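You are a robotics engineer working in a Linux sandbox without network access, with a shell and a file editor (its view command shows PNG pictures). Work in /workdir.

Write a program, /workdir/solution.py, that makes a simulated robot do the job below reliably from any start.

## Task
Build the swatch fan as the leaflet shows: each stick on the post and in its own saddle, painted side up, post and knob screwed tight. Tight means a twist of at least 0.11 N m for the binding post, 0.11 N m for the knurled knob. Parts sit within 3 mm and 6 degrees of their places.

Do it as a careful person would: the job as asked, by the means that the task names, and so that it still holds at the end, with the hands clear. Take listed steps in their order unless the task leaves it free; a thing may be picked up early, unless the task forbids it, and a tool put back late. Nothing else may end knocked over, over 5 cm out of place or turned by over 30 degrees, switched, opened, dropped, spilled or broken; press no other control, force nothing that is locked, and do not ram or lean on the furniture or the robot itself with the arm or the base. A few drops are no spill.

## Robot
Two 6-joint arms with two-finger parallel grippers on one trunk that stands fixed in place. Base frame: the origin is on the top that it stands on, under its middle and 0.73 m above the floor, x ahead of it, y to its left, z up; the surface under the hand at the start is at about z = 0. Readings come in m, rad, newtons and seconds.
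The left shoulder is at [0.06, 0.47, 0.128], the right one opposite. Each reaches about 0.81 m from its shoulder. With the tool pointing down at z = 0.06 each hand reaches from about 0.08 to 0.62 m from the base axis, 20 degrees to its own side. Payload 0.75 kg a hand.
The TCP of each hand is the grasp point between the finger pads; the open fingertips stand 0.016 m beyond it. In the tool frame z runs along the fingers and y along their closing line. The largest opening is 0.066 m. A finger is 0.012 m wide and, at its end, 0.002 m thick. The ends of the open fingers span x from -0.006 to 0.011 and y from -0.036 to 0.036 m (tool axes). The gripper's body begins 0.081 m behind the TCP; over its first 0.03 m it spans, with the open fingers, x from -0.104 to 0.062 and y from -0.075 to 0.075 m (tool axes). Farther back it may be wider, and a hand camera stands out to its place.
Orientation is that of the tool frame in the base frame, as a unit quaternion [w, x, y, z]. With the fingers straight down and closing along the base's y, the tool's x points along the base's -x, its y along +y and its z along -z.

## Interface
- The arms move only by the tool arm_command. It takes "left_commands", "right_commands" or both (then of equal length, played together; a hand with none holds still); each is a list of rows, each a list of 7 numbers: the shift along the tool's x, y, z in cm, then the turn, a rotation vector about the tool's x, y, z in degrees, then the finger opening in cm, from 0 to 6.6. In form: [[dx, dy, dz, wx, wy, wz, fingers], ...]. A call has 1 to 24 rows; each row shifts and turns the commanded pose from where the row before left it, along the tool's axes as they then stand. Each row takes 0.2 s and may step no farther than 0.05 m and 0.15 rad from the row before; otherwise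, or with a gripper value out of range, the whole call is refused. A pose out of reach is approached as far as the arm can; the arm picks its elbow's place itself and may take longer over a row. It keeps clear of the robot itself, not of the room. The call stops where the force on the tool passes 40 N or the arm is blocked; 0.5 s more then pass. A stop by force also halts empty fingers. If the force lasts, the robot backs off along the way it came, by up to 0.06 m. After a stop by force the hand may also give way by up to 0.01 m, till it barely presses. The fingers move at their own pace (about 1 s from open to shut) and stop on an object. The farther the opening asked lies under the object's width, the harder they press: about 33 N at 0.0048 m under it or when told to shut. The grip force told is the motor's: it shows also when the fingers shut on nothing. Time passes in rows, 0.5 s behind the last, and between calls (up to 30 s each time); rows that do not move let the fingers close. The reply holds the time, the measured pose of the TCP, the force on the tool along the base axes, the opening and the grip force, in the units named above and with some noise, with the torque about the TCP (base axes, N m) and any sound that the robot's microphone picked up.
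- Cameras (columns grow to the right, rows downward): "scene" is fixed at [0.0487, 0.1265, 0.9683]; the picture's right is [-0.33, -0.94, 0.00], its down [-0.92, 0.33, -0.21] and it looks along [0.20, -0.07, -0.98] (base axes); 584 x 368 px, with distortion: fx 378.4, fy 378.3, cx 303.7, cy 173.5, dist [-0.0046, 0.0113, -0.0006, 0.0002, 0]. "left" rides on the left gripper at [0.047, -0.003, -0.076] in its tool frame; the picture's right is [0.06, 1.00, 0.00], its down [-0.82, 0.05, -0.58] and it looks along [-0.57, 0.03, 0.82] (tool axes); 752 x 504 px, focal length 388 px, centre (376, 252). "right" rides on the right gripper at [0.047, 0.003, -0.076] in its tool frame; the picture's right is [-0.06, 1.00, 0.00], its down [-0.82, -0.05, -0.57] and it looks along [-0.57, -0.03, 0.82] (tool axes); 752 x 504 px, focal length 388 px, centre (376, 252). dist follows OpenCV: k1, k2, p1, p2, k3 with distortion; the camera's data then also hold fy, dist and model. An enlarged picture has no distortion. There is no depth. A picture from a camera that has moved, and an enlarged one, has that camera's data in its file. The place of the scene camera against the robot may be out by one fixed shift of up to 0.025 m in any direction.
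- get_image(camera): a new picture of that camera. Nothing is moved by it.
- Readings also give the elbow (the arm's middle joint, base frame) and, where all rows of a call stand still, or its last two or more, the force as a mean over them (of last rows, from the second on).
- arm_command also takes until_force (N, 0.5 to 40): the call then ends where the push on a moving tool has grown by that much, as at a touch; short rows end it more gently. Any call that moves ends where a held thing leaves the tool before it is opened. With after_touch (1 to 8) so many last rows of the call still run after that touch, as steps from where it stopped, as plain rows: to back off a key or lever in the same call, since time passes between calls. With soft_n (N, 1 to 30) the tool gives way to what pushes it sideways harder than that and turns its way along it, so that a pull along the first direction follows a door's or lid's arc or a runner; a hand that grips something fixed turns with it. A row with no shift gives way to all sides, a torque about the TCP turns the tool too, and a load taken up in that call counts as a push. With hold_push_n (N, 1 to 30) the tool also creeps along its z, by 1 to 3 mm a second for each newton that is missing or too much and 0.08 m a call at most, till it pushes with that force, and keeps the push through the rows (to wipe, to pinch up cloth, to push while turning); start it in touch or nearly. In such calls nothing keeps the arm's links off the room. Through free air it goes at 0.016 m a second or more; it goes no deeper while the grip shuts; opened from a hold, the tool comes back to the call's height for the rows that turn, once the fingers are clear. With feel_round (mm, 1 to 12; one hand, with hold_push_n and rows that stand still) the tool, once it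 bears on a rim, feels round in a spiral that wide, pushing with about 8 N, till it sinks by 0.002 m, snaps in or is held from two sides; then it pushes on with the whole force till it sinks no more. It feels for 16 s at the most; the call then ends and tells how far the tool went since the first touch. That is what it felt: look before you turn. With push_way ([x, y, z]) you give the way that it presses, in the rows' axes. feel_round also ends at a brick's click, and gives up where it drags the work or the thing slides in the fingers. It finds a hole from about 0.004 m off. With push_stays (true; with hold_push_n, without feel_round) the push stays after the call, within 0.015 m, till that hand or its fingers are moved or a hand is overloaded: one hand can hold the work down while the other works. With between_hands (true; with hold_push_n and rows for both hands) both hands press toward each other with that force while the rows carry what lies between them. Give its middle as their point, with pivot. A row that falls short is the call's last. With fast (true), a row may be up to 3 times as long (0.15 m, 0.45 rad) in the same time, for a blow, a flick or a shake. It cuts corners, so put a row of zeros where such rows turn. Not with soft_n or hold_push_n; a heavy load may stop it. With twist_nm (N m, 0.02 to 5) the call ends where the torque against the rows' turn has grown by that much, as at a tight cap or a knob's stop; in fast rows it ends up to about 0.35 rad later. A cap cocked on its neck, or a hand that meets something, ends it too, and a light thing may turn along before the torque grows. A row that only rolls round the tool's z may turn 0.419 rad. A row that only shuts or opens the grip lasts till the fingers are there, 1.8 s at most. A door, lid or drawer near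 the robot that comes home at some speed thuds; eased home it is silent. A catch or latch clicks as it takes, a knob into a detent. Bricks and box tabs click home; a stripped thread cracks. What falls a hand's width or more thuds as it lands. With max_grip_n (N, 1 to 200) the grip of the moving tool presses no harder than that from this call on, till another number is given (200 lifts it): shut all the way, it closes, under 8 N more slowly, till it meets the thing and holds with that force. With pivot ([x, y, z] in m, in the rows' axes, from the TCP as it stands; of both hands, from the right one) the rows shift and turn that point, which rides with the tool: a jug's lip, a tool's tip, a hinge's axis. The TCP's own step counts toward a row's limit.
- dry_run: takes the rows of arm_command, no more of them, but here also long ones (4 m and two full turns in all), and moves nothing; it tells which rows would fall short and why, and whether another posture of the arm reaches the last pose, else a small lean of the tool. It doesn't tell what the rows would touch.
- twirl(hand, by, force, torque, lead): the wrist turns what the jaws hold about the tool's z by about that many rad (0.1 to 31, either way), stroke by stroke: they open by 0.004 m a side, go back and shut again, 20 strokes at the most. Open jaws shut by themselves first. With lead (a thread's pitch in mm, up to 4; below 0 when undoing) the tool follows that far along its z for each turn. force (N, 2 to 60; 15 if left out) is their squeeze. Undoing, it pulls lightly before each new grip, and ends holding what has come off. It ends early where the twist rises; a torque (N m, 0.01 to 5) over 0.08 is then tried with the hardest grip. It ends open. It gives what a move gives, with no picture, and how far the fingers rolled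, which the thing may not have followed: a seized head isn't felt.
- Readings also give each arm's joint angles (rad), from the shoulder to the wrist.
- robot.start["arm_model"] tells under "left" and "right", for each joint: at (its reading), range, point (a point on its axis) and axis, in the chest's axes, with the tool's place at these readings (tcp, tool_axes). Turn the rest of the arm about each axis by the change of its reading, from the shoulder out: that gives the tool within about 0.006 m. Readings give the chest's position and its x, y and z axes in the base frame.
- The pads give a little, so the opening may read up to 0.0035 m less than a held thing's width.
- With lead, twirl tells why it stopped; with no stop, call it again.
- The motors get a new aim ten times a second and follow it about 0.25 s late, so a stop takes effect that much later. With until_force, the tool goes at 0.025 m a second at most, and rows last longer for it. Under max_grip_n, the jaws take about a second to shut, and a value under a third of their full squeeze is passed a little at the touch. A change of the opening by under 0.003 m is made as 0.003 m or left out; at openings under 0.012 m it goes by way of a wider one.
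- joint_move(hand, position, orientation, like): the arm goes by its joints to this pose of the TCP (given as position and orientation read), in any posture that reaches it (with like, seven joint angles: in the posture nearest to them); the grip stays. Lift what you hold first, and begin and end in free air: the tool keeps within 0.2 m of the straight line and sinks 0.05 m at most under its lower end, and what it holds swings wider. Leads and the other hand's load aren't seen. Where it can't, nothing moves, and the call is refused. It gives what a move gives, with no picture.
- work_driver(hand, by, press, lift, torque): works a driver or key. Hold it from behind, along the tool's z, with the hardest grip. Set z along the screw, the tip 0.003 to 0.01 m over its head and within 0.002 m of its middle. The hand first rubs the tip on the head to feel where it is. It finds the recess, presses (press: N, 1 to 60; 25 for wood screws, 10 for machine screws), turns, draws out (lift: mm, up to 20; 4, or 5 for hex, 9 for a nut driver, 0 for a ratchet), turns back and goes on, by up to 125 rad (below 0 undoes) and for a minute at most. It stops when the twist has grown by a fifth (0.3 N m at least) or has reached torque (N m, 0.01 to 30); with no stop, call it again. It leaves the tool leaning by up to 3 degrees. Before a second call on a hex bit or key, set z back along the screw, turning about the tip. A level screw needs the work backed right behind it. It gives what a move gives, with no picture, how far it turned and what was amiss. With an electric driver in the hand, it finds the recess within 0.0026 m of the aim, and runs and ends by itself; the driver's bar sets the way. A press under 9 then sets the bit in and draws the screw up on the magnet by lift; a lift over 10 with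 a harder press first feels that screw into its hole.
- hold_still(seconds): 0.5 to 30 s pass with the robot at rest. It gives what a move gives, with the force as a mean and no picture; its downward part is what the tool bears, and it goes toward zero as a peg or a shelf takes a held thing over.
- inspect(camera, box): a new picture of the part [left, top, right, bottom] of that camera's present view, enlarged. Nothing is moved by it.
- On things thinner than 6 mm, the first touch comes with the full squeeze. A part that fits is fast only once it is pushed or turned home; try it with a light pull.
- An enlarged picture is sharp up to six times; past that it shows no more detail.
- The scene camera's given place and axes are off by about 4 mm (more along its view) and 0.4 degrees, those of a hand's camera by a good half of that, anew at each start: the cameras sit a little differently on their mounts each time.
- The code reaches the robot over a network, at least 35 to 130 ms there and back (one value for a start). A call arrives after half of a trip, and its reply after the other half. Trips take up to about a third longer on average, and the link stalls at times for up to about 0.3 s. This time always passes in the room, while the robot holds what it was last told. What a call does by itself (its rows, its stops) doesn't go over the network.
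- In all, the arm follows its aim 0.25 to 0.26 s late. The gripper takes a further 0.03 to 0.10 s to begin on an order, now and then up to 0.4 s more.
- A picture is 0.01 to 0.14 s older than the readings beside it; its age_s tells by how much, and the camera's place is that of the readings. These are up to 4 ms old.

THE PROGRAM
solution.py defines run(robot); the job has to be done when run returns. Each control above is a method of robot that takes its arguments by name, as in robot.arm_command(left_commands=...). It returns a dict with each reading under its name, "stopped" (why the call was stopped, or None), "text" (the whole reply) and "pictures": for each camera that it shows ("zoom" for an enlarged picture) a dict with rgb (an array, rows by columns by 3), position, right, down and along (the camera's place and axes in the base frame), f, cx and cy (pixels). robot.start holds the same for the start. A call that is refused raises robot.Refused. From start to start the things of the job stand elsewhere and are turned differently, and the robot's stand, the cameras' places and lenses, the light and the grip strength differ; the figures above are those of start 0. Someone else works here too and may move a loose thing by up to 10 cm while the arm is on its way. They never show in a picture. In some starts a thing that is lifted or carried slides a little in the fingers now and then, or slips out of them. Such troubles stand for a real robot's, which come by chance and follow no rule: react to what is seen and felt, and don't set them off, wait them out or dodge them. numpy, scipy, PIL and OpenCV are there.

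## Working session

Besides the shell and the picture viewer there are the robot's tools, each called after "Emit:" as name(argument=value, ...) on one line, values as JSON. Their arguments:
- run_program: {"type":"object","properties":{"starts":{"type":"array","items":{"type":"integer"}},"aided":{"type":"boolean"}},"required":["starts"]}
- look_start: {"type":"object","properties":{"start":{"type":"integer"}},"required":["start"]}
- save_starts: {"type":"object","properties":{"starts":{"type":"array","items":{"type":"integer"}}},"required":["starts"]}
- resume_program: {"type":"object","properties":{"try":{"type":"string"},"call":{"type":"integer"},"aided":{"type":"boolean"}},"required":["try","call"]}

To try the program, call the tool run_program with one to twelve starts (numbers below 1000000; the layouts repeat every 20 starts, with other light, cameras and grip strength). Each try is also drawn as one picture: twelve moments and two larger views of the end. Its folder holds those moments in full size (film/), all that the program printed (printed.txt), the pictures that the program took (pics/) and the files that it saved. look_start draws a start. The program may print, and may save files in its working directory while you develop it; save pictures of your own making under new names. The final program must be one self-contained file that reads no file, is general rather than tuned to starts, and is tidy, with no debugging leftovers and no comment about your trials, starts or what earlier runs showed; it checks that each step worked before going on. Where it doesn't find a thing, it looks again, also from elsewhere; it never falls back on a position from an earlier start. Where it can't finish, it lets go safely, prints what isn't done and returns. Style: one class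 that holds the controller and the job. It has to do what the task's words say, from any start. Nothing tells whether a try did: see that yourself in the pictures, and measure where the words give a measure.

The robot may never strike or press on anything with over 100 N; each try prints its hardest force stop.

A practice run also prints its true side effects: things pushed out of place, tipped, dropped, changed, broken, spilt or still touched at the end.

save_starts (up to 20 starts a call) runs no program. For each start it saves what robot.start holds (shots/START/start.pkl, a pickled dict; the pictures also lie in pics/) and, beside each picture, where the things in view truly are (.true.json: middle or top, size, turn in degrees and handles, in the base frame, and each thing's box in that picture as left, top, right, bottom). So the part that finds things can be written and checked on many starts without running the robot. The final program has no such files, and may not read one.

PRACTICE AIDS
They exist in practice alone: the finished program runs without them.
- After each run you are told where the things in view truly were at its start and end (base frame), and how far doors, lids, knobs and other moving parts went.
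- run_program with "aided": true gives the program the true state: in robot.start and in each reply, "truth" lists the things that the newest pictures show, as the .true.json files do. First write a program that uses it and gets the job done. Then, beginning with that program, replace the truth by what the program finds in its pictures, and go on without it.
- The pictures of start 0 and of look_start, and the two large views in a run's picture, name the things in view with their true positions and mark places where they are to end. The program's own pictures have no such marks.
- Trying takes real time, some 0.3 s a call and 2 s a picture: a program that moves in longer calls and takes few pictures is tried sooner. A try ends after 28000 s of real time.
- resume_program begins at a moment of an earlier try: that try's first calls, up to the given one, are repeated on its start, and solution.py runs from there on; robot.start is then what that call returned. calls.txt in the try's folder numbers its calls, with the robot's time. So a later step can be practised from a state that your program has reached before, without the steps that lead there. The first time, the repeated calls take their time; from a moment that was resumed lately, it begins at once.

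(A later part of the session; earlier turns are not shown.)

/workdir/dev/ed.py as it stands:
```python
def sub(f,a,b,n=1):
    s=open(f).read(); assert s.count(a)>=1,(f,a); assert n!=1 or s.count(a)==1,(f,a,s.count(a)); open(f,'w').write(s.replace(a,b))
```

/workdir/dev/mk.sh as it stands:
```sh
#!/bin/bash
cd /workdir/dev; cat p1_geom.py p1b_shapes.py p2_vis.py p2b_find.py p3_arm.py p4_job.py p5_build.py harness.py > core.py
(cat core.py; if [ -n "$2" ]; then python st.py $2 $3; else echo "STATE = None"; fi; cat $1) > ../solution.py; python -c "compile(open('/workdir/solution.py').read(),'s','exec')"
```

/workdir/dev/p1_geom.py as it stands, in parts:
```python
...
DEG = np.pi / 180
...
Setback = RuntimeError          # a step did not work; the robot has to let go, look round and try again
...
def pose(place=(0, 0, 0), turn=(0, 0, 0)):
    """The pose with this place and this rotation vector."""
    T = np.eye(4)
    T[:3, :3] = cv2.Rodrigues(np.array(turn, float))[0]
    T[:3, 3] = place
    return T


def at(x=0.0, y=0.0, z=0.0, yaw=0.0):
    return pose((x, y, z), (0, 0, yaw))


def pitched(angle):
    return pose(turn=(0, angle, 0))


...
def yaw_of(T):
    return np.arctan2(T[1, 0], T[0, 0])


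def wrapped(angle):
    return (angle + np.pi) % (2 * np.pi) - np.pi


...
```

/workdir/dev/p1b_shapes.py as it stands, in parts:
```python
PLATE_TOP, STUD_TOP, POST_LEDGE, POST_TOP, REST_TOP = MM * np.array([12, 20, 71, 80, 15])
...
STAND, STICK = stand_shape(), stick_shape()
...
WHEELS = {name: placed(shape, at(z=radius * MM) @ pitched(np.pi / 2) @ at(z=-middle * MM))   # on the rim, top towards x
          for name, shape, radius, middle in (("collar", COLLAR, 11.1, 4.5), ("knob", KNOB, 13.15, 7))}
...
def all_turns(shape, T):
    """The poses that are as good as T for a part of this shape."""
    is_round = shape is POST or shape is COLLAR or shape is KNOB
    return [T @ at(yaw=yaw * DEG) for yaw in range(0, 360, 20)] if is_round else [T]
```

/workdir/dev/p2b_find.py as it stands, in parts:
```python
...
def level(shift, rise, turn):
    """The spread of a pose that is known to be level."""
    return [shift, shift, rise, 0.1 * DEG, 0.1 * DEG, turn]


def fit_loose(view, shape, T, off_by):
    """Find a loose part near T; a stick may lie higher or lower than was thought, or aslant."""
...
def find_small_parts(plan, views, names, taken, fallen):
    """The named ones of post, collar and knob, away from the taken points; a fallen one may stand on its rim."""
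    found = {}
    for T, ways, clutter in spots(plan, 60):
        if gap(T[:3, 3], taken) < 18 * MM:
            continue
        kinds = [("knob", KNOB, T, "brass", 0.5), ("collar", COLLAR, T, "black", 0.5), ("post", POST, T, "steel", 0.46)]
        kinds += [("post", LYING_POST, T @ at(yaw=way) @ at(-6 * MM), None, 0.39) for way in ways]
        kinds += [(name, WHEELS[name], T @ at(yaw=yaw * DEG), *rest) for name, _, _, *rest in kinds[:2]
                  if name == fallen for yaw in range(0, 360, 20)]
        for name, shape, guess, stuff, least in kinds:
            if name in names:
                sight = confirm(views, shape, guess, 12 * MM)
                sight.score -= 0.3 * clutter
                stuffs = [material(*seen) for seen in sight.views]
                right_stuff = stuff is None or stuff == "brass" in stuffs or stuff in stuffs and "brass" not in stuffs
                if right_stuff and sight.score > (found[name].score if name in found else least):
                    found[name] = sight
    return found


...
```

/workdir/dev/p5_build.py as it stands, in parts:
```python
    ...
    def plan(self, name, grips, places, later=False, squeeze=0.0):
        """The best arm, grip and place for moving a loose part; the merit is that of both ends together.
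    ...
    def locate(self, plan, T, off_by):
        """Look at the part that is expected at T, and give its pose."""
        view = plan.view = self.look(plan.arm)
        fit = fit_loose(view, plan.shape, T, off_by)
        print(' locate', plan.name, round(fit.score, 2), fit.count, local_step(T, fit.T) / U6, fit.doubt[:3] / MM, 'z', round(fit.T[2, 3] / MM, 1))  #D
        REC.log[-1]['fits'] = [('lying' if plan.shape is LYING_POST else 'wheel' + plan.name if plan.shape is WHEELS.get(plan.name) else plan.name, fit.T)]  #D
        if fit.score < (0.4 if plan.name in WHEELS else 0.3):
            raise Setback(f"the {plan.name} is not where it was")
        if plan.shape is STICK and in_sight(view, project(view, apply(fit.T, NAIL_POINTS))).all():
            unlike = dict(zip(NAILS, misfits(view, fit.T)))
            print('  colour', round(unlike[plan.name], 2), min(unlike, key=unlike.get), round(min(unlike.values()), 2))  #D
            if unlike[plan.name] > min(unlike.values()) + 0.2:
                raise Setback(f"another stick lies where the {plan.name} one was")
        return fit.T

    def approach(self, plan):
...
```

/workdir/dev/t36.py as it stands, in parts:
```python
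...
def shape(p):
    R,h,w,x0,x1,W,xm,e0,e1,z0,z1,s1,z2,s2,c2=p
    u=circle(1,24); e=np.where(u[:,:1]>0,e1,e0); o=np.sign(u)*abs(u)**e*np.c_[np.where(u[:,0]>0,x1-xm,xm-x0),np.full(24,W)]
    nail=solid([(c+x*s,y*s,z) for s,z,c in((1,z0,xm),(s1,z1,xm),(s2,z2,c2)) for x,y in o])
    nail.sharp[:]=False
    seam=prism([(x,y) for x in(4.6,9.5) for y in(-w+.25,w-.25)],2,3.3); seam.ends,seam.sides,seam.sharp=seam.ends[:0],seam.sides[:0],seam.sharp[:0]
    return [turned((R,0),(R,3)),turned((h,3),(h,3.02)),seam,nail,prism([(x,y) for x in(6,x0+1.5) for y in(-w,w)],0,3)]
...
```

```bash
cd /workdir/dev; cat p3_arm.py p4_job.py
```

```text
# ------------------------------------------------------------------ the arms

JOINTS = [0, 1, 3, 4, 5, 6]                                    # the third reading is no joint
FRICTION = 1e-3 * np.array([5, 0.3, 1, 2, 1.2, 5.6])           # rad that a joint trails its aim,
LOAD_FRICTION = 1e-3 * np.array([0, 1.6, 1.85, 0, 0, 0])       # and so much more for each N m on it
SOFTNESS = 1e-3 * np.array([0, 2.75, 2.7, 10, 6.3, 0])         # rad that it gives for each N m
# How large the faults of the readings may be: each joint's zero and its bending under weight,
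# the place of the arm's foot, and the place of the tool on the wrist.
FAULT_SIZES = np.r_[[0.04] * 6, 1e-6, [0.01] * 4, 1e-6, [3 * MM] * 3, [0.008] * 3, [2 * MM] * 3, [0.008] * 3]
TRUNK = 0, 0, 1, 0.048                                         # as an upright cylinder (x, y, top, radius)


def make_arm(name, start):
    model, picture = start["arm_model"][name], start["pictures"][name]
    chest = from_axes(start["chest position"], start["chest axes"])
    axes = np.array(model["axis"])[JOINTS] @ chest[:3, :3].T
    tool = chest @ from_axes(model["tcp"], model["tool_axes"])
    camera = from_axes(picture["position"], [picture[k] for k in ("right", "down", "along")])
    zero, points = np.array(model["at"])[JOINTS], apply(chest, model["point"])[JOINTS]
    return SimpleNamespace(name=name, side=1 if name == "left" else -1, zero=zero, tool=tool,
                           axes=axes / norm(axes)[:, None], points=points, spin=np.sign(axes[5] @ tool[:3, 2]),
                           wrist=apply(inverse(tool), points[4]), reach=norm(np.diff(points[[1, 2, 4]], axis=0)).sum(),
                           limits=np.array(model["range"])[JOINTS], mount=inverse(tool) @ camera,
                           faults=np.zeros(len(FAULT_SIZES)), q=zero, aim=zero, jaws=OPEN, opening=OPEN, twist=0.0,
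                           snags=[])


def chain(arm, q):
    """The tool's pose as the robot reckons it, its Jacobian, and gravity's torque at each joint."""
    T, axes, points = np.eye(4), np.zeros((6, 3)), np.zeros((6, 3))
    for k in range(6):
        axes[k], points[k] = T[:3, :3] @ arm.axes[k], apply(T, arm.points[k])
        joint = pose(turn=arm.axes[k] * (q[k] - arm.zero[k]))
        joint[:3, 3] = arm.points[k] - joint[:3, :3] @ arm.points[k]
        T = T @ joint
    T = T @ arm.tool
    centres = np.array([(points[1] + 2 * points[2]) / 3, (points[2] + points[4]) / 2, apply(T, (-0.01, 0, -0.11))])
    borne = np.array([0.8, 0.75, 0.85]) * (np.arange(6)[:, None] <= [1, 2, 5])
    moments = borne @ centres - borne.sum(1)[:, None] * points
    torque = 9.81 * (axes[:, 1] * moments[:, 0] - axes[:, 0] * moments[:, 1])
    return T, np.vstack([cross(axes, T[:3, 3] - points).T, axes.T]), torque


def true_pose(arm, q, faults=None):
    """Where the tool really is when the joints read q."""
    zero, bend, foot, wrist = np.split(arm.faults if faults is None else faults, 4)
    return nudged(nudged(np.eye(4), foot) @ chain(arm, q + zero + bend * chain(arm, q)[2])[0], wrist)


def posture_for(arm, T, near=None):
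    """The joint readings that put the tool at T, or None where the arm cannot do that with ease."""
    q = near
    if q is None:
        def bearing(v):
            return np.arctan2(v[1], v[0])
        swing = bearing(T[:3, 3] - 0.2 * T[:3, 2] - arm.points[0]) - bearing(arm.points[4] - arm.points[0])
        q = np.array([arm.zero[0] + arm.axes[0, 2] * wrapped(swing), 0.3, 1.3, 0, 1.5, 0])
        q[5] = arm.spin * yaw_of(inverse(chain(arm, q)[0]) @ T)
    if norm(apply(T, arm.wrist) - arm.points[1]) > arm.reach + 0.03:
        return None
    for _ in range(25):
        miss, jacobian = base_step(true_pose(arm, q), T), chain(arm, q)[1]
        if abs(miss).max() < 3e-5:
            q = np.r_[q[:5], wrapped(q[5])]
            inside = (q > arm.limits[:, 0] + 0.02).all() and (q < arm.limits[:, 1] - 0.02).all()
            return q if inside and q[2] > STRAIGHTEST_ELBOW and q[4] > STRAIGHTEST_WRIST else None
        step = np.linalg.solve(jacobian.T @ jacobian + 1e-6 * np.eye(6), jacobian.T @ miss)
        q = q + step * min(1, 0.4 / abs(step).max())
    return None


def rows_between(arm, aims, pace):
    """Rows that take the command through these joint aims, at most pace metres at a time."""
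    rows = []
    for first, last in zip(aims, aims[1:]):
        count = 1
        while True:
            poses = [chain(arm, q)[0] for q in np.linspace(first, last, count + 1)]
            steps = np.array([local_step(A, B) for A, B in zip(poses, poses[1:])])
            excess = max(norm(steps[:, :3]).max() / pace, norm(steps[:, 3:]).max() / 0.14)
            if excess <= 1:
                break
            count = int(np.ceil(count * excess))
        rows += [[*(step[:3] * 100), *(step[3:] / DEG), arm.jaws * 100] for step in steps]
    return [[float(number) for number in row] for row in rows]


def hand_spheres(opening):
    """Spheres (x, y, z, radius) that cover the fingers, their rail, the camera, its bracket and the wrist."""
    side = opening / 2 / MM
    half = [(0, side + 1.5, 12, 3), (6, side + 1.5, 12, 3), (-1, side + 2.5, 4, 4.5), (7, side + 2.5, 4, 4.5),
            (2, side + 7, -10, 13), (0, side + 12, -40, 22), (0, 50, -96, 24), (0, 18, -96, 24),
            (50, 0, -88, 18), (-50, 0, -124, 28), (-80, 0, -124, 28), (0, 0, -150, 38), (0, 0, -200, 40)]
    return MM * np.vstack([half, np.array(half) * (1, -1, 1, 1)])


def room_for_hand(T, opening, columns, load=()):
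    """The gap between a hand at T, with the spheres of its load, and the table or the nearest column (x, y, top, radius)."""
    spheres = np.vstack([hand_spheres(opening), *load])
    centres, radii = apply(T, spheres[:, :3]), spheres[:, 3]
    beside = np.maximum(norm(centres[:, None, :2] - columns[:, :2]) - columns[:, 3], 0)
    gaps = np.hypot(beside, np.maximum(centres[:, None, 2] - columns[:, 2], 0)).min(1) - radii
    bulky = radii > 15 * MM
    return min(np.where(bulky | (gaps < 0), gaps, gaps + 10 * MM).min(), (centres[:, 2] - radii)[bulky].min() + 10 * MM)


class SwatchFan:
    """Controls both arms and builds the fan."""

    def __init__(self, robot):
        self.robot = robot
        self.troubles = Setback, robot.Refused, ValueError, LookupError, cv2.error
        self.arms = [make_arm(name, robot.start) for name in ("left", "right")]
        self.stand = None
        self.loose, self.built, self.unseen = {}, [], list(NAILS)
        self.carried = self.mounted = self.last_taken = None
        self.must_survey = False
        self.marks, self.clutter, self.ledges, self.leaflets = np.zeros((0, 2)), [], [], []
        self.chance = np.random.default_rng(0)
        self.note(robot.start)

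    # -------------------------------------------------------------- readings and moves

    def note(self, reply):
        """Take in a reply's readings; the fine reading of the pose sharpens those of the joints."""
        for arm in self.arms:
            q = np.array(reply[arm.name + "_joint angles"])[JOINTS]
            w, x, y, z = reply[arm.name + "_orientation"]
            read = pose(reply[arm.name + "_position"], Rotation.from_quat([x, y, z, w]).as_rotvec())
            T, jacobian, _ = chain(arm, q)
            weighted = jacobian.T * np.repeat([36, 1], 3)
            arm.q = q + np.linalg.solve(weighted @ jacobian + np.eye(6), weighted @ base_step(T, read))
            arm.hand = true_pose(arm, arm.q)
            arm.opening, arm.twist = reply[arm.name + "_opening"], reply[arm.name + "_ft_torque"][2]
        return reply

    def send(self, arm, rows, **options):
        """Play the rows; tells why the robot stopped short of their end, or None."""
        for first in range(0, len(rows), 24):
            reply = self.note(self.robot.arm_command(**{arm.name + "_commands": rows[first:first + 24]}, **options))
            if any(w in reply['text'].split('truth')[0] for w in ('thud', 'crack', 'click', 'sound', 'heard')): print('  SOUND', [l for l in reply['text'].split('\n') if not l.startswith(('left', 'right', 'time', 'chest', 'truth'))])  #D
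            stop = f"the {arm.name} arm fell short" if "out of reach" in reply["text"] else reply["stopped"]
            if stop:
                print('  stop:', stop[:75], reply[arm.name + "_ft_force"], reply[arm.name + "_ft_torque"], [l for l in reply['text'].split('\n') if 'out of reach' in l])  #D
                arm.aim = arm.q
                self.reset_aim(arm)
                if "left the tool" in stop:
                    raise Setback("a part has slipped out of the fingers")
                if "fell short" in stop or not {"until_force", "twist_nm"} & set(options):
                    arm.snags.append(arm.hand)
                    raise Setback(stop)
                return stop
        return None

    @staticmethod
    def aim_for(arm, q, way=0):
        """The joint aim that brings the arm to rest at q when its joints come from this way."""
        torque = chain(arm, q)[2]
        return q + (FRICTION + LOAD_FRICTION * abs(torque)) * way - SOFTNESS * torque

    def reset_aim(self, arm, q=None):
        """Tell the robot outright what it should aim at, so that rows start from a known pose."""
        aim = self.aim_for(arm, arm.q if q is None else q)
        T = chain(arm, aim)[0]
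        x, y, z, w = Rotation.from_matrix(T[:3, :3]).as_quat().tolist()
        with suppress(self.robot.Refused):
            self.note(self.robot.joint_move(hand=arm.name, position=T[:3, 3].tolist(), orientation=[w, x, y, z],
                                            like=np.insert(aim, 2, 0).tolist()))
            arm.aim = aim

    def drive(self, arm, postures, pace=0.04, **options):
        """Move the joints through these postures, making up for their friction and sag.

        A slow move first takes up the joints' slack, so that they all set off together."""
        ways = np.clip(np.diff([arm.q, *postures], axis=0) / 0.002, -1, 1)
        aims = [self.aim_for(arm, q, way) for q, way in zip(postures, ways)]
        taut = self.aim_for(arm, arm.q, ways[0]) if pace < 0.015 and not options else arm.aim
        rows = rows_between(arm, [arm.aim, taut], 0.04) * (taut is not arm.aim) + rows_between(arm, [taut, *aims], pace)
        arm.aim = aims[-1]
        return self.send(arm, rows, **options)

    def line(self, arm, T, pace=0.02, **options):
        """Move the tool to T along a straight line."""
        step, start = base_step(arm.hand, T), arm.hand
        count = int(max(norm(step[:3]) / 0.01, norm(step[3:]) / 0.1)) + 1
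        postures = [arm.q]
        for share in np.arange(1, count + 1) / count:
            between = pose(start[:3, 3] + share * step[:3], share * step[3:]) @ pose(-start[:3, 3]) @ start
            postures.append(posture_for(arm, between, postures[-1]))
            if postures[-1] is None:
                raise Setback(f"the {arm.name} arm cannot reach along a line")
        return self.drive(arm, postures[1:], pace, **options)

    def passing(self, arm, T, q, crossing):
        """The posture near q for the tool at T; in crossing the table it is raised and drawn in to pass tall things."""
        columns = np.array([TRUNK, *self.leaflets, *self.clutter])
        load = columns_round(self.carried.shape, self.carried.held) if self.carried else ()
        inwards = (arm.points[0, :2] - T[:2, 3]) / gap(arm.points[0], T[:3, 3])
        options = []
        for way in np.arange(0, 0.25, 0.02):
            moved = at(*inwards * max(way - 0.04, 0), min(way, 0.04)) @ T
            posture = posture_for(arm, moved, q)
            if posture is not None and abs(posture - q).max() < 1:
                room = room_for_hand(moved, arm.opening, columns, load)
                if room > 25 * MM or not crossing:
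                    return posture
                options.append(SimpleNamespace(score=room - way / 10, q=posture))
        return best(options).q if options else q

    def travel(self, arm, goal):
        """Go to this posture with the tool on a straight line where that is free, turning it as the joints allow."""
        start, end = arm.hand[:3, 3], true_pose(arm, goal)[:3, 3]
        count = int(norm(end - start) / 0.06 + abs(goal - arm.q).max() / 0.6) + 1
        postures = []
        for share in np.arange(1, count) / count:
            q = arm.q + share * (goal - arm.q)
            T = true_pose(arm, q)
            T[:3, 3] = start + share * (end - start)
            postures.append(self.passing(arm, T, q, min(start[2], end[2]) > CLEAR_HEIGHT - 0.02))
        return self.drive(arm, postures + [goal])

    @staticmethod
    def above(arm, q, height=CLEAR_HEIGHT):
        """The posture that has the tool as at q but up at this height, drawn in if it is out of reach there."""
        T = true_pose(arm, q)
        T[2, 3] = max(T[2, 3], height)
        inwards = np.r_[arm.points[0, :2] - T[:2, 3], 0]
        postures = (posture_for(arm, pose(share * inwards) @ T, q) for share in np.arange(0, 0.3, 0.02))
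        return next((posture for posture in postures if posture is not None), q)

    def rise(self, arm):
        if arm.hand[2, 3] < CLEAR_HEIGHT - 0.01:
            self.travel(arm, self.above(arm, arm.q))

    def go(self, arm, T):
        """Bring the tool to T from above, with the other arm out of the way."""
        goal = posture_for(arm, T)
        if goal is None:
            raise Setback(f"the {arm.name} arm cannot reach the place")
        self.park(self.arms[arm is self.arms[0]])
        self.rise(arm)
        self.travel(arm, self.above(arm, goal))
        if T[2, 3] < CLEAR_HEIGHT:
            self.travel(arm, goal)
        if norm(arm.hand[:3, 3] - T[:3, 3]) > 0.025:
            raise Setback(f"the {arm.name} arm fell short")
        self.reset_aim(arm)

    def settle(self, arm, T, within=0.6 * MM):
        """Correct the tool's pose in small moves till it rests at T, asking a little less each time."""
        for tolerance in within * (1 + np.arange(10) / 8):
            miss = base_step(arm.hand, T)
            if norm(miss * (1, 1, 0.6, 0.05, 0.05, 0.05)) < tolerance:
                return
            self.line(arm, T)
            arm.aim = arm.aim - 0.3 * np.linalg.solve(chain(arm, arm.q)[1], base_step(arm.hand, T))

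    def touch_down(self, arm, T, force=9):
        """Go down towards T till something stops the tool.

        The joints' friction can feel like a touch, so a stop far above T is tried again with more force."""
        for _ in range(5):
            before = arm.hand[2, 3]
            if not self.line(arm, T, pace=0.002, until_force=force):
                return
            if before - arm.hand[2, 3] < 0.7 * MM:
                if arm.hand[2, 3] - T[2, 3] < 14 * MM or force > 14:
                    return
                force += 7

    def roll(self, arm, goal, step, lead=0.0, **options):
        """Turn the tool about its own axis till the wrist is at this angle, advancing by lead in each turn."""
        angle = goal - arm.spin * arm.aim[5]
        count, advance = int(abs(angle) / step) + 1, lead * angle / (2 * np.pi)
        T, jacobian, _ = chain(arm, arm.aim)
        arm.aim = arm.aim + np.linalg.solve(jacobian, np.r_[advance * T[:3, 2], angle * T[:3, 2]])
        if options: print('  roll', round(angle, 2), 'from', round(arm.q[5], 2))  #D
        return self.send(arm, [[0, 0, advance * 100 / count, 0, 0, angle / count / DEG, arm.jaws * 100]] * count, **options)

    def jaws(self, arm, opening):
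        arm.jaws = min(opening, OPEN)
        self.send(arm, [[0] * 6 + [arm.jaws * 100]], max_grip_n=200)

    def shot(self, arm):
        """A new picture from the arm's camera, with the readings that tell where that was."""
        return arm, self.robot.get_image(camera=arm.name)["pictures"][arm.name], arm.q, arm.opening

    def look(self, arm):
        return self.view_of(*self.shot(arm))

    @staticmethod
    def view_of(arm, picture, q, opening):
        hand = true_pose(arm, q)
        camera, fingers = hand @ arm.mount, [apply(hand, outline) for outline in both_fingers(FINGER_OUTLINE, opening)]
        return make_view(picture, camera, [*fingers, apply(at(yaw=np.arctan2(camera[1, 3], camera[0, 3])), TRUNK_OUTLINE)])

    def park(self, arm):
        home = hand_pose((0.25, 0.42 * arm.side, 0.3), 0)
        if norm(arm.hand[:3, 3] - home[:3, 3]) > 0.03:
            self.rise(arm)
            with suppress(Setback):
                self.travel(arm, posture_for(arm, home))
            if norm(arm.hand[:3, 3] - home[:3, 3]) > 0.03:
                self.reset_aim(arm, posture_for(arm, home))
            if norm(arm.hand[:3, 3] - home[:3, 3]) > 0.03:
                raise Setback(f"the {arm.name} arm cannot get out of the way")

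    # -------------------------------------------------------------- calibration

    def survey_poses(self, arm):
        """Postures high over the table from which the hand's camera sees it all, a little different each time."""
        shift = self.chance.uniform(-0.03, 0.03, 2) * self.must_survey
        plan = [(0.24, 0.17, -90), (0.2, 0.3, -90), (0.16, 0.2, 0), (0.3, 0.24, 0), (0.2, 0.14, 60),
                (0.34, 0.32, -90), (0.09, 0.23, -120), (0.2, 0.2, -150), (0.34, 0.2, 180), (0.22, 0.29, 150)]
        return [posture_for(arm, hand_pose((x + shift[0], (y + shift[1]) * arm.side, 0.3), yaw * DEG * arm.side, -20 * DEG))
                for x, y, yaw in plan]

    def shots_from(self, arm, postures):
        """Takes a picture from each of these postures in turn."""
        self.park(self.arms[arm is self.arms[0]])
        self.rise(arm)
        for q in postures:
            if q is not None:
                self.travel(arm, q)
                yield self.shot(arm)

    @staticmethod
    def find_mount(arm, shots):
        """Find where the camera really sits on the hand, from the fingers' edges in its pictures."""
        found = []
        for _, picture, _, opening in shots:
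            edges = along_lines(np.concatenate(both_fingers(FINGER_EDGES, opening)), 0.7 * MM)
            view = make_view(picture, np.eye(4), [])
            fit = fit_edges(view, inverse(arm.mount), edges, inverse(arm.mount), [2.5 * MM] * 3 + [0.15 * DEG] * 3,
                            (12, 8, 5, 3, 2, 1.5, 1, 0.7))
            found.append(local_step(arm.mount, inverse(fit.T)))
        arm.mount = nudged(arm.mount, np.median(found, 0))

    def learn_faults(self, sightings):
        """Fit both arms' faults and the stand's place to where the cameras have seen the stand."""
        size = len(FAULT_SIZES)

        def misses(x):
            out = [x[:-3]]
            for arm, q, seen in sightings:
                faults = FAULT_SIZES * x[:size] if arm is self.arms[0] else FAULT_SIZES * x[size:-3]
                miss = local_step(at(x[-3], x[-2], 0, x[-1]), true_pose(arm, q, faults) @ arm.mount @ seen)
                miss = miss / np.repeat([0.5 * MM, 0.15 * DEG], 3) / max(1, norm(seen[:3, 3]) / 0.2) ** 1.5
                out.append(miss / (1 + miss @ miss / 50) ** 0.25)
            return np.concatenate(out)

        guess = np.r_[np.concatenate([arm.faults / FAULT_SIZES for arm in self.arms]),
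                      self.stand[:2, 3], yaw_of(self.stand)]
        x = least_squares(misses, guess, x_scale=np.r_[np.ones(2 * size), 0.01, 0.01, 0.02], ftol=1e-3, max_nfev=12).x
        self.stand = at(x[-3], x[-2], 0, x[-1])
        for arm, faults in zip(self.arms, np.split(x[:-3], 2)):
            arm.faults = FAULT_SIZES * faults
            arm.hand = true_pose(arm, arm.q)

    def stand_poses(self, arm, count=9):
        """Postures, as unlike each other as can be, from which the camera looks at the stand."""
        middle = apply(self.stand, (0.03, 0, 0.02))
        choice = []
        for yaw, height, lean, roll in np.random.default_rng(0).uniform((-125, 0.13, -20, -12), (125, 0.19, 28, 12), (150, 4)):
            T = hand_pose((0, 0, height), yaw * DEG, lean * DEG) @ pose(turn=(roll * DEG, 0, 0))
            camera = T @ arm.mount
            sight = camera[:3, :3] @ (0, 0.08, 1)
            T[:3, 3] += middle - camera[:3, 3] - sight * (middle[2] - camera[2, 3]) / sight[2]
            hand = apply(T, [(0, 0, 0), (0, 0, -0.2)])
            if norm(hand[:, :2]).min() > 0.16 and hand[:, 0].max() < middle[0] + 0.06 and norm(T[:3, 3] - middle) < 0.26:
                choice.append(posture_for(arm, T))
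        choice = np.array([q for q in choice if q is not None]).reshape(-1, 6)
        chosen = [arm.q]
        for _ in range(min(count, len(choice))):
            unlike = norm((choice[:, None] - chosen) * [1, 1, 1, 2, 1, 0.6]).min(1)
            chosen.append(choice[unlike.argmax()])
        return sorted(chosen[1:], key=lambda q: q[5])

    def sight_stand(self, arm, q):
        """Look at the stand from this posture; gives the fit."""
        self.travel(arm, q)
        view = self.look(arm)
        fit = hunt_stand(view, self.stand)
        print(arm.name, round(fit.score, 2), fit.count, (local_step(self.stand, fit.T) / np.repeat([MM, DEG], 3)).round(1))  #D
        fit.seen = inverse(view.camera) @ fit.T
        return fit

    def first_sighting(self, shots):
        """Search the pictures for the stand; gives the arm, its posture, and the stand's pose as the camera saw it."""
        for arm, picture, q, opening in shots:
            view = self.view_of(arm, picture, q, opening)
            rough = [fit_shape(view, STAND, T, [30 * MM] * 3 + [10 * DEG] * 3, 20 * MM, level=False)
                     for T in scan(table_map([view], PLATE_TOP, 4 * MM), STAND[:1], np.arange(0, 360, 6) * DEG, 4)]
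            fit = hunt_stand(view, best(rough).T) if rough else None
            print('first', arm.name, [round(r.score, 2) for r in rough], fit.score, fit.count)  #D
            if fit and fit.score > 0.45 and fit.count > 150:
                if self.stand is None:
                    self.stand = at(*fit.T[:2, 3], 0, yaw_of(fit.T))
                return arm, q, inverse(view.camera) @ fit.T
        raise Setback("the stand is nowhere to be seen")

    def calibrate(self):
        """Find the stand, learn from it how far the arms' readings are out, and then map the table."""
        self.stand = None
        for arm in self.arms:
            arm.faults = np.zeros(len(FAULT_SIZES))
            self.reset_aim(arm)
            self.park(arm)
        sightings, survey, ahead = [], [], []
        for arm in self.arms:
            shots = list(self.shots_from(arm, self.survey_poses(arm)))
            survey += shots
            self.find_mount(arm, shots)
            sightings.append(self.first_sighting(shots))
            self.learn_faults(sightings)
            for q in self.stand_poses(arm):
                fit = self.sight_stand(arm, q)
                if fit.score > 0.45:
                    sightings.append((arm, arm.q, fit.seen))
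                    self.learn_faults(sightings)
            ahead += self.shots_from(arm, [posture_for(arm, hand_pose((0.3, y * arm.side, 0.3), 0, 25 * DEG))
                                           for y in (0.1, 0.2, 0.3)])
            self.park(arm)
            if sum(sighting[0] is arm for sighting in sightings) < 5:
                raise Setback(f"the {arm.name} camera has lost sight of the stand")
        fit = self.sight_stand(*sightings[1][:2])
        if fit.score < 0.45 or norm(local_step(self.stand, fit.T)[:3]) > 8 * MM:
            raise Setback("the stand has been moved")
        self.leaflets = find_leaflets(self.view_of(*shot) for shot in survey + ahead)
        self.take_stock([self.view_of(*shot) for shot in survey])
        self.ledges = [(*apply(part.T, (x * MM, y * MM, 0))[:2], 3.5 * MM, 13 * MM) for part in self.loose.values()
                       if on_rest(part.T) for x in range(14, 103, 11) for y in (-9, 9)]
```

```bash
cd /workdir/dev; cat harness.py full.py e17.py st.py ed.py o.sh t72.py t70.py; ls ../ ; ls ../tries 2>/dev/null | tail -20
```

```text
# ======================= development harness =======================
import resource, pickle, time, base64, zlib, traceback, builtins
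np.set_printoptions(precision=2, suppress=True, linewidth=200)
class Rec:
    def __init__(s, robot):
        s.r = robot; s.start = robot.start; s.Refused = robot.Refused; s.log = []; s.tag = ''; s.truth = {}; s.job = None; s.n = 0
        s.last = robot.start; s.lines = []
    def __getattr__(s, name):
        def call(**k):
            r = getattr(s.r, name)(**k); s.n += 1
            e = {a: b for a, b in r.items() if a != 'pictures'}
            e['pictures'] = {c: dict(p, rgb=None) for c, p in r.get('pictures', {}).items()}
            if 'left_position' in r: s.last = r
            st = {a.name: dict(q=a.q, aim=a.aim, opening=a.opening, faults=a.faults, mount=a.mount) for a in s.job.arms} if s.job else None
            s.log.append(dict(name=name, args=k, reply=e, tag=s.tag, state=st, n=s.n))
            return r
        return call
    def save(s, **extra):
        st = {a: b for a, b in s.start.items()}
        pickle.dump(dict(start=st, log=s.log, **extra), open('log.pkl', 'wb'))
        open('out.txt', 'w').write('\n'.join(s.lines))
REC = None
U6 = np.repeat([MM, DEG], 3)
def print(*a):
    if REC is None: return builtins.print(*a)
    REC.lines.append(f'[{REC.n}] ' + ' '.join(str(x) for x in a))
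def state_of(job):
    st = {k: v for k, v in vars(job).items() if k not in ('robot', 'survey', 'sightings', 'troubles')}
    for k in ('carried', 'mounted'):
        if st.get(k): st[k] = SimpleNamespace(**{**vars(st[k]), 'shape': 'lying' if st[k].shape is LYING_POST else st[k].name})
    if 'loose' in st: st['loose'] = {n: SimpleNamespace(T=p.T, shape='lying' if p.shape is LYING_POST else n) for n, p in st['loose'].items()}
    return st
def job_from(st, robot=None):
    job = SwatchFan.__new__(SwatchFan); vars(job).update(st); job.robot = robot
    for a in job.arms: a.spin = np.sign(a.axes[5] @ a.tool[:3, 2]); a.snags = getattr(a, 'snags', [])
    job.loose = {n: SimpleNamespace(T=p.T, shape=LYING_POST if p.shape == 'lying' else FAN[n][0]) for n, p in job.loose.items()}
    job.must_survey = st.get('must_survey', False); job.unseen = list(NAILS); job.ledges = st.get('ledges', []); job.leaflets = st.get('leaflets', []); job.last_taken = st.get('last_taken'); job.clutter = [(*c[:2], 0.12, 0) for c in st['clutter']]
    if robot: job.troubles = Setback, robot.Refused, ValueError, LookupError, cv2.error
    for k in ('carried', 'mounted'):
        p = st.get(k); setattr(job, k, p)
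        if p: p.shape = LYING_POST if isinstance(p.shape, str) and p.shape == 'lying' else FAN[p.name][0]
    return job
def mark(name):
    REC.marks[name] = (getattr(REC.job, 'calls0', 0) + REC.n, pickle.dumps(dict(state_of(REC.job), calls0=getattr(REC.job, 'calls0', 0) + REC.n)))
def harness(robot, body, state=None):
    global REC
    REC = rec = Rec(robot); t = time.process_time(); rec.marks = {}
    if state is None: job = SwatchFan(rec)
    else:
        job = job_from(pickle.loads(zlib.decompress(base64.b64decode(state))), rec)
    rec.job = job
    try: body(job, rec)
    except Exception: builtins.print(traceback.format_exc()[-80:]); print(traceback.format_exc())
    finally:
        builtins.print('built', len(job.built), job.unseen, [l.replace('Setback: ', '').replace('stopped in ', '')[:60] for l in rec.lines if '] Setback: ' in l], 'calls', rec.n, 'cpu', round(time.process_time() - t), 'MB', resource.getrusage(resource.RUSAGE_SELF).ru_maxrss // 1024)
        rec.save(state=state_of(job), marks=rec.marks)
def zoom(job, arm, X, half):
    hand = true_pose(arm, arm.q); v = SimpleNamespace(camera=hand @ arm.mount, focal=387.9, centre=np.array([376, 252.]))
    u, w = project(v, X); hv = half * 504 / 752; u = np.clip(u, half, 752 - half); w = np.clip(w, hv, 504 - hv)
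    p = job.robot.inspect(camera=arm.name, box=[int(u - half), int(w - hv), int(u + half), int(w + hv)])['pictures']['zoom']
    return job.view_of(arm, p, arm.q, arm.opening)
def aim_at(arm, X, yaw, lean, dist, row=0.0, roll=0):
    T = hand_pose((0, 0, 0), yaw * DEG, lean * DEG) @ pose(turn=(roll * DEG, 0, 0)); C = T @ arm.mount
    s = C[:3, :3] @ (0, row, 1); T[:3, 3] += np.array(X) - C[:3, 3] - s / norm(s) * dist
    return T
def body(job, rec):
    if STATE is not None: job.jaws(job.arms[0], job.arms[0].jaws)
    job.build()
def run(robot): harness(robot, body, STATE)
def body(job, rec):
    rng = np.random.default_rng(int(abs(rec.start['left_position'][0] * 1e4 + rec.start['right_position'][1] * 1e6)))
    names = list(FAN); todo = set(rng.choice(names[1:13], 2, replace=False)) | {names[int(rng.choice([0, 13, 14]))]}
    thread = job.thread
    def drop_or_thread(plan):
        if plan.name in todo:
            todo.discard(plan.name); arm = plan.arm
            job.rise(arm)
            goal = job.above(arm, posture_for(arm, plan.place @ plan.grip)); share = rng.uniform(0, 0.95)
            q = arm.q + share * (goal - arm.q); T = true_pose(arm, q)
            T[:3, 3] = arm.hand[:3, 3] + share * (true_pose(arm, goal)[:3, 3] - arm.hand[:3, 3])
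            job.travel(arm, job.passing(arm, T, q, True))
            job.jaws(arm, arm.opening + 8 * MM); job.jaws(arm, 0)
            raise Setback('drop ' + plan.name)
        thread(plan)
    job.thread = drop_or_thread
    try: job.build()
    finally: del job.thread
_state_of = state_of
def state_of(job): return {k: v for k, v in _state_of(job).items() if k != 'thread'}
def run(robot): harness(robot, body, STATE)
"""st.py run [mark] -> prints STATE line"""
import sys,pickle,zlib,base64
d=pickle.load(open(f'/workdir/runs/{sys.argv[1]}/log.pkl','rb'))
if len(sys.argv)>2: n,s=d['marks'][sys.argv[2]]
else: n,s=len(d['log']),pickle.dumps(d['state'])
sys.stderr.write(f'call {n}\n')
print('STATE =',repr(base64.b64encode(zlib.compress(s)).decode()))
def sub(f,a,b,n=1):
    s=open(f).read(); assert s.count(a)>=1,(f,a); assert n!=1 or s.count(a)==1,(f,a,s.count(a)); open(f,'w').write(s.replace(a,b))
#!/bin/bash
# o.sh run from to : condensed log
awk -v a=$2 -v b=$3 '{n=$1; gsub(/[\[\]]/,"",n); if (n+0>=a && n+0<=b) print}' /workdir/runs/$1/out.txt | grep -v -e colour | sed 's/np.float64//g; s/stopped in row/row/; s/the force on the tool changed by as much as[ a-z]*/force/; s/   */ /g' | cut -c1-${4:-200}
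from dl import *
import core
core.print=lambda *a:None
d=load('045_start515'); vs=views(d,ns=range(1257,1307)); job=job_from(pickle.loads(d['marks']['knob_fail1'][1]))
plan=table_map(vs,11*MM,2*MM)
for k,(T,ways,cl) in enumerate(spots(plan,60)):
    if norm(T[:2,3]-(.174,-.014))<0.02:
        builtins.print(k,T[:2,3],cl,gap(T[:3,3],job.columns()[:,:3]))
        for z in 0,0.012:
            s=confirm(vs,KNOB,at(z=z)@T,12*MM); builtins.print(z,s.score,s.T[:3,3]*1e3,[material(*x) for x in s.views])
from dl import *
import core
from t69 import C
for r,n,m,name,t in C:
    out=[]; core.print=lambda *a:out.append(a)
    d=load(r); vs=views(d,ns=range(n,m+1)); t0=time.time()
    job=job_from(pickle.loads([s for k,(c,s) in d['marks'].items() if c==n][0]))
    f=find_sticks(vs,[x for x in NAILS if x not in job.built],[job.stand@FAN[x][1] for x in job.built if x in NAILS],name)
    builtins.print(r,name,t,round(time.time()-t0),name in f and round(f[name].score,2))
    for a in out[:3]: builtins.print('   ',*a[2:])
dev
pics
runs
shots
solution.py
start0
tmp
```

```bash
cd /workdir/dev; cp p5_build.py p5_v7.py; cp p2b_find.py p2b_v7.py; python - <<'E'
from ed import sub
# 1 knob / collar on the plate
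sub('p2b_find.py','''a fallen one may stand on its rim."""''','''a fallen one may be on its rim or the plate."""''')
sub('p2b_find.py','''        kinds += [(name, WHEELS[name], T @ at(yaw=yaw * DEG), *rest) for name, _, _, *rest in kinds[:2]
                  if name == fallen for yaw in range(0, 360, 20)]
''','''        for name, shape, _, *rest in (kind for kind in kinds[:2] if kind[0] == fallen):
            kinds += [(name, WHEELS[name], T @ at(yaw=yaw * DEG), *rest) for yaw in range(0, 360, 20)]
            kinds += [(name, shape, at(z=PLATE_TOP) @ T, *rest)]
''')
sub('p2b_find.py','sight.score -= 0.3 * clutter','sight.score -= (0.1 if name == fallen else 0.3) * clutter')
# 2 unrolled
sub('p1b_shapes.py','''    """The poses that are as good as T for a part of this shape."""
    is_round''','''    """The poses that are as good as T for a part of this shape."""
    if shape is STICK:
        return [unrolled(T)]
    is_round''')
sub('p1_geom.py','''def wrapped(angle):''','''def unrolled(T):
    """T turned about its x till its y is level."""
    return at(*T[:3, 3], yaw_of(T)) @ pitched(-np.arcsin(T[2, 0]))


def wrapped(angle):''')
sub('p5_build.py','''        fit = fit_loose(view, plan.shape, T, off_by)
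''','''        roll = np.arcsin(self.loose[plan.name].T[2, 1])
        fit = fit_loose(view, plan.shape, unrolled(T) @ pose(turn=(roll, 0, 0)), off_by)
''')
sub('p5_build.py','''                raise Setback(f"another stick lies where the {plan.name} one was")
        return fit.T
''','''                raise Setback(f"another stick lies where the {plan.name} one was")
        return unrolled(fit.T)
''')
E
grep -n "self.loose\[" p5_build.py
```

```text
16:        if without in NAILS and self.loose[without].T[2, 3] < 10 * MM:
41:                self.loose[name] = sight
86:        part, columns = self.loose[name], self.columns(name, later)
148:        part = self.loose[name]
166:        roll = np.arcsin(self.loose[plan.name].T[2, 1])
243:        self.loose[plan.name].T = at(*rest[:2, 3], 0, yaw_of(rest))
247:        part = self.loose[name]
261:        part = self.loose[name]
274:        part, columns = self.loose[name], self.columns(name)
465:            self.loose[plan.name] = SimpleNamespace(shape=plan.shape, T=part.T)
470:        part, earlier = self.loose[name], list(FAN)[1:list(FAN).index(name)]
477:        if self.loose[name].shape is WHEELS.get(name):
480:            part = self.loose[name]
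```

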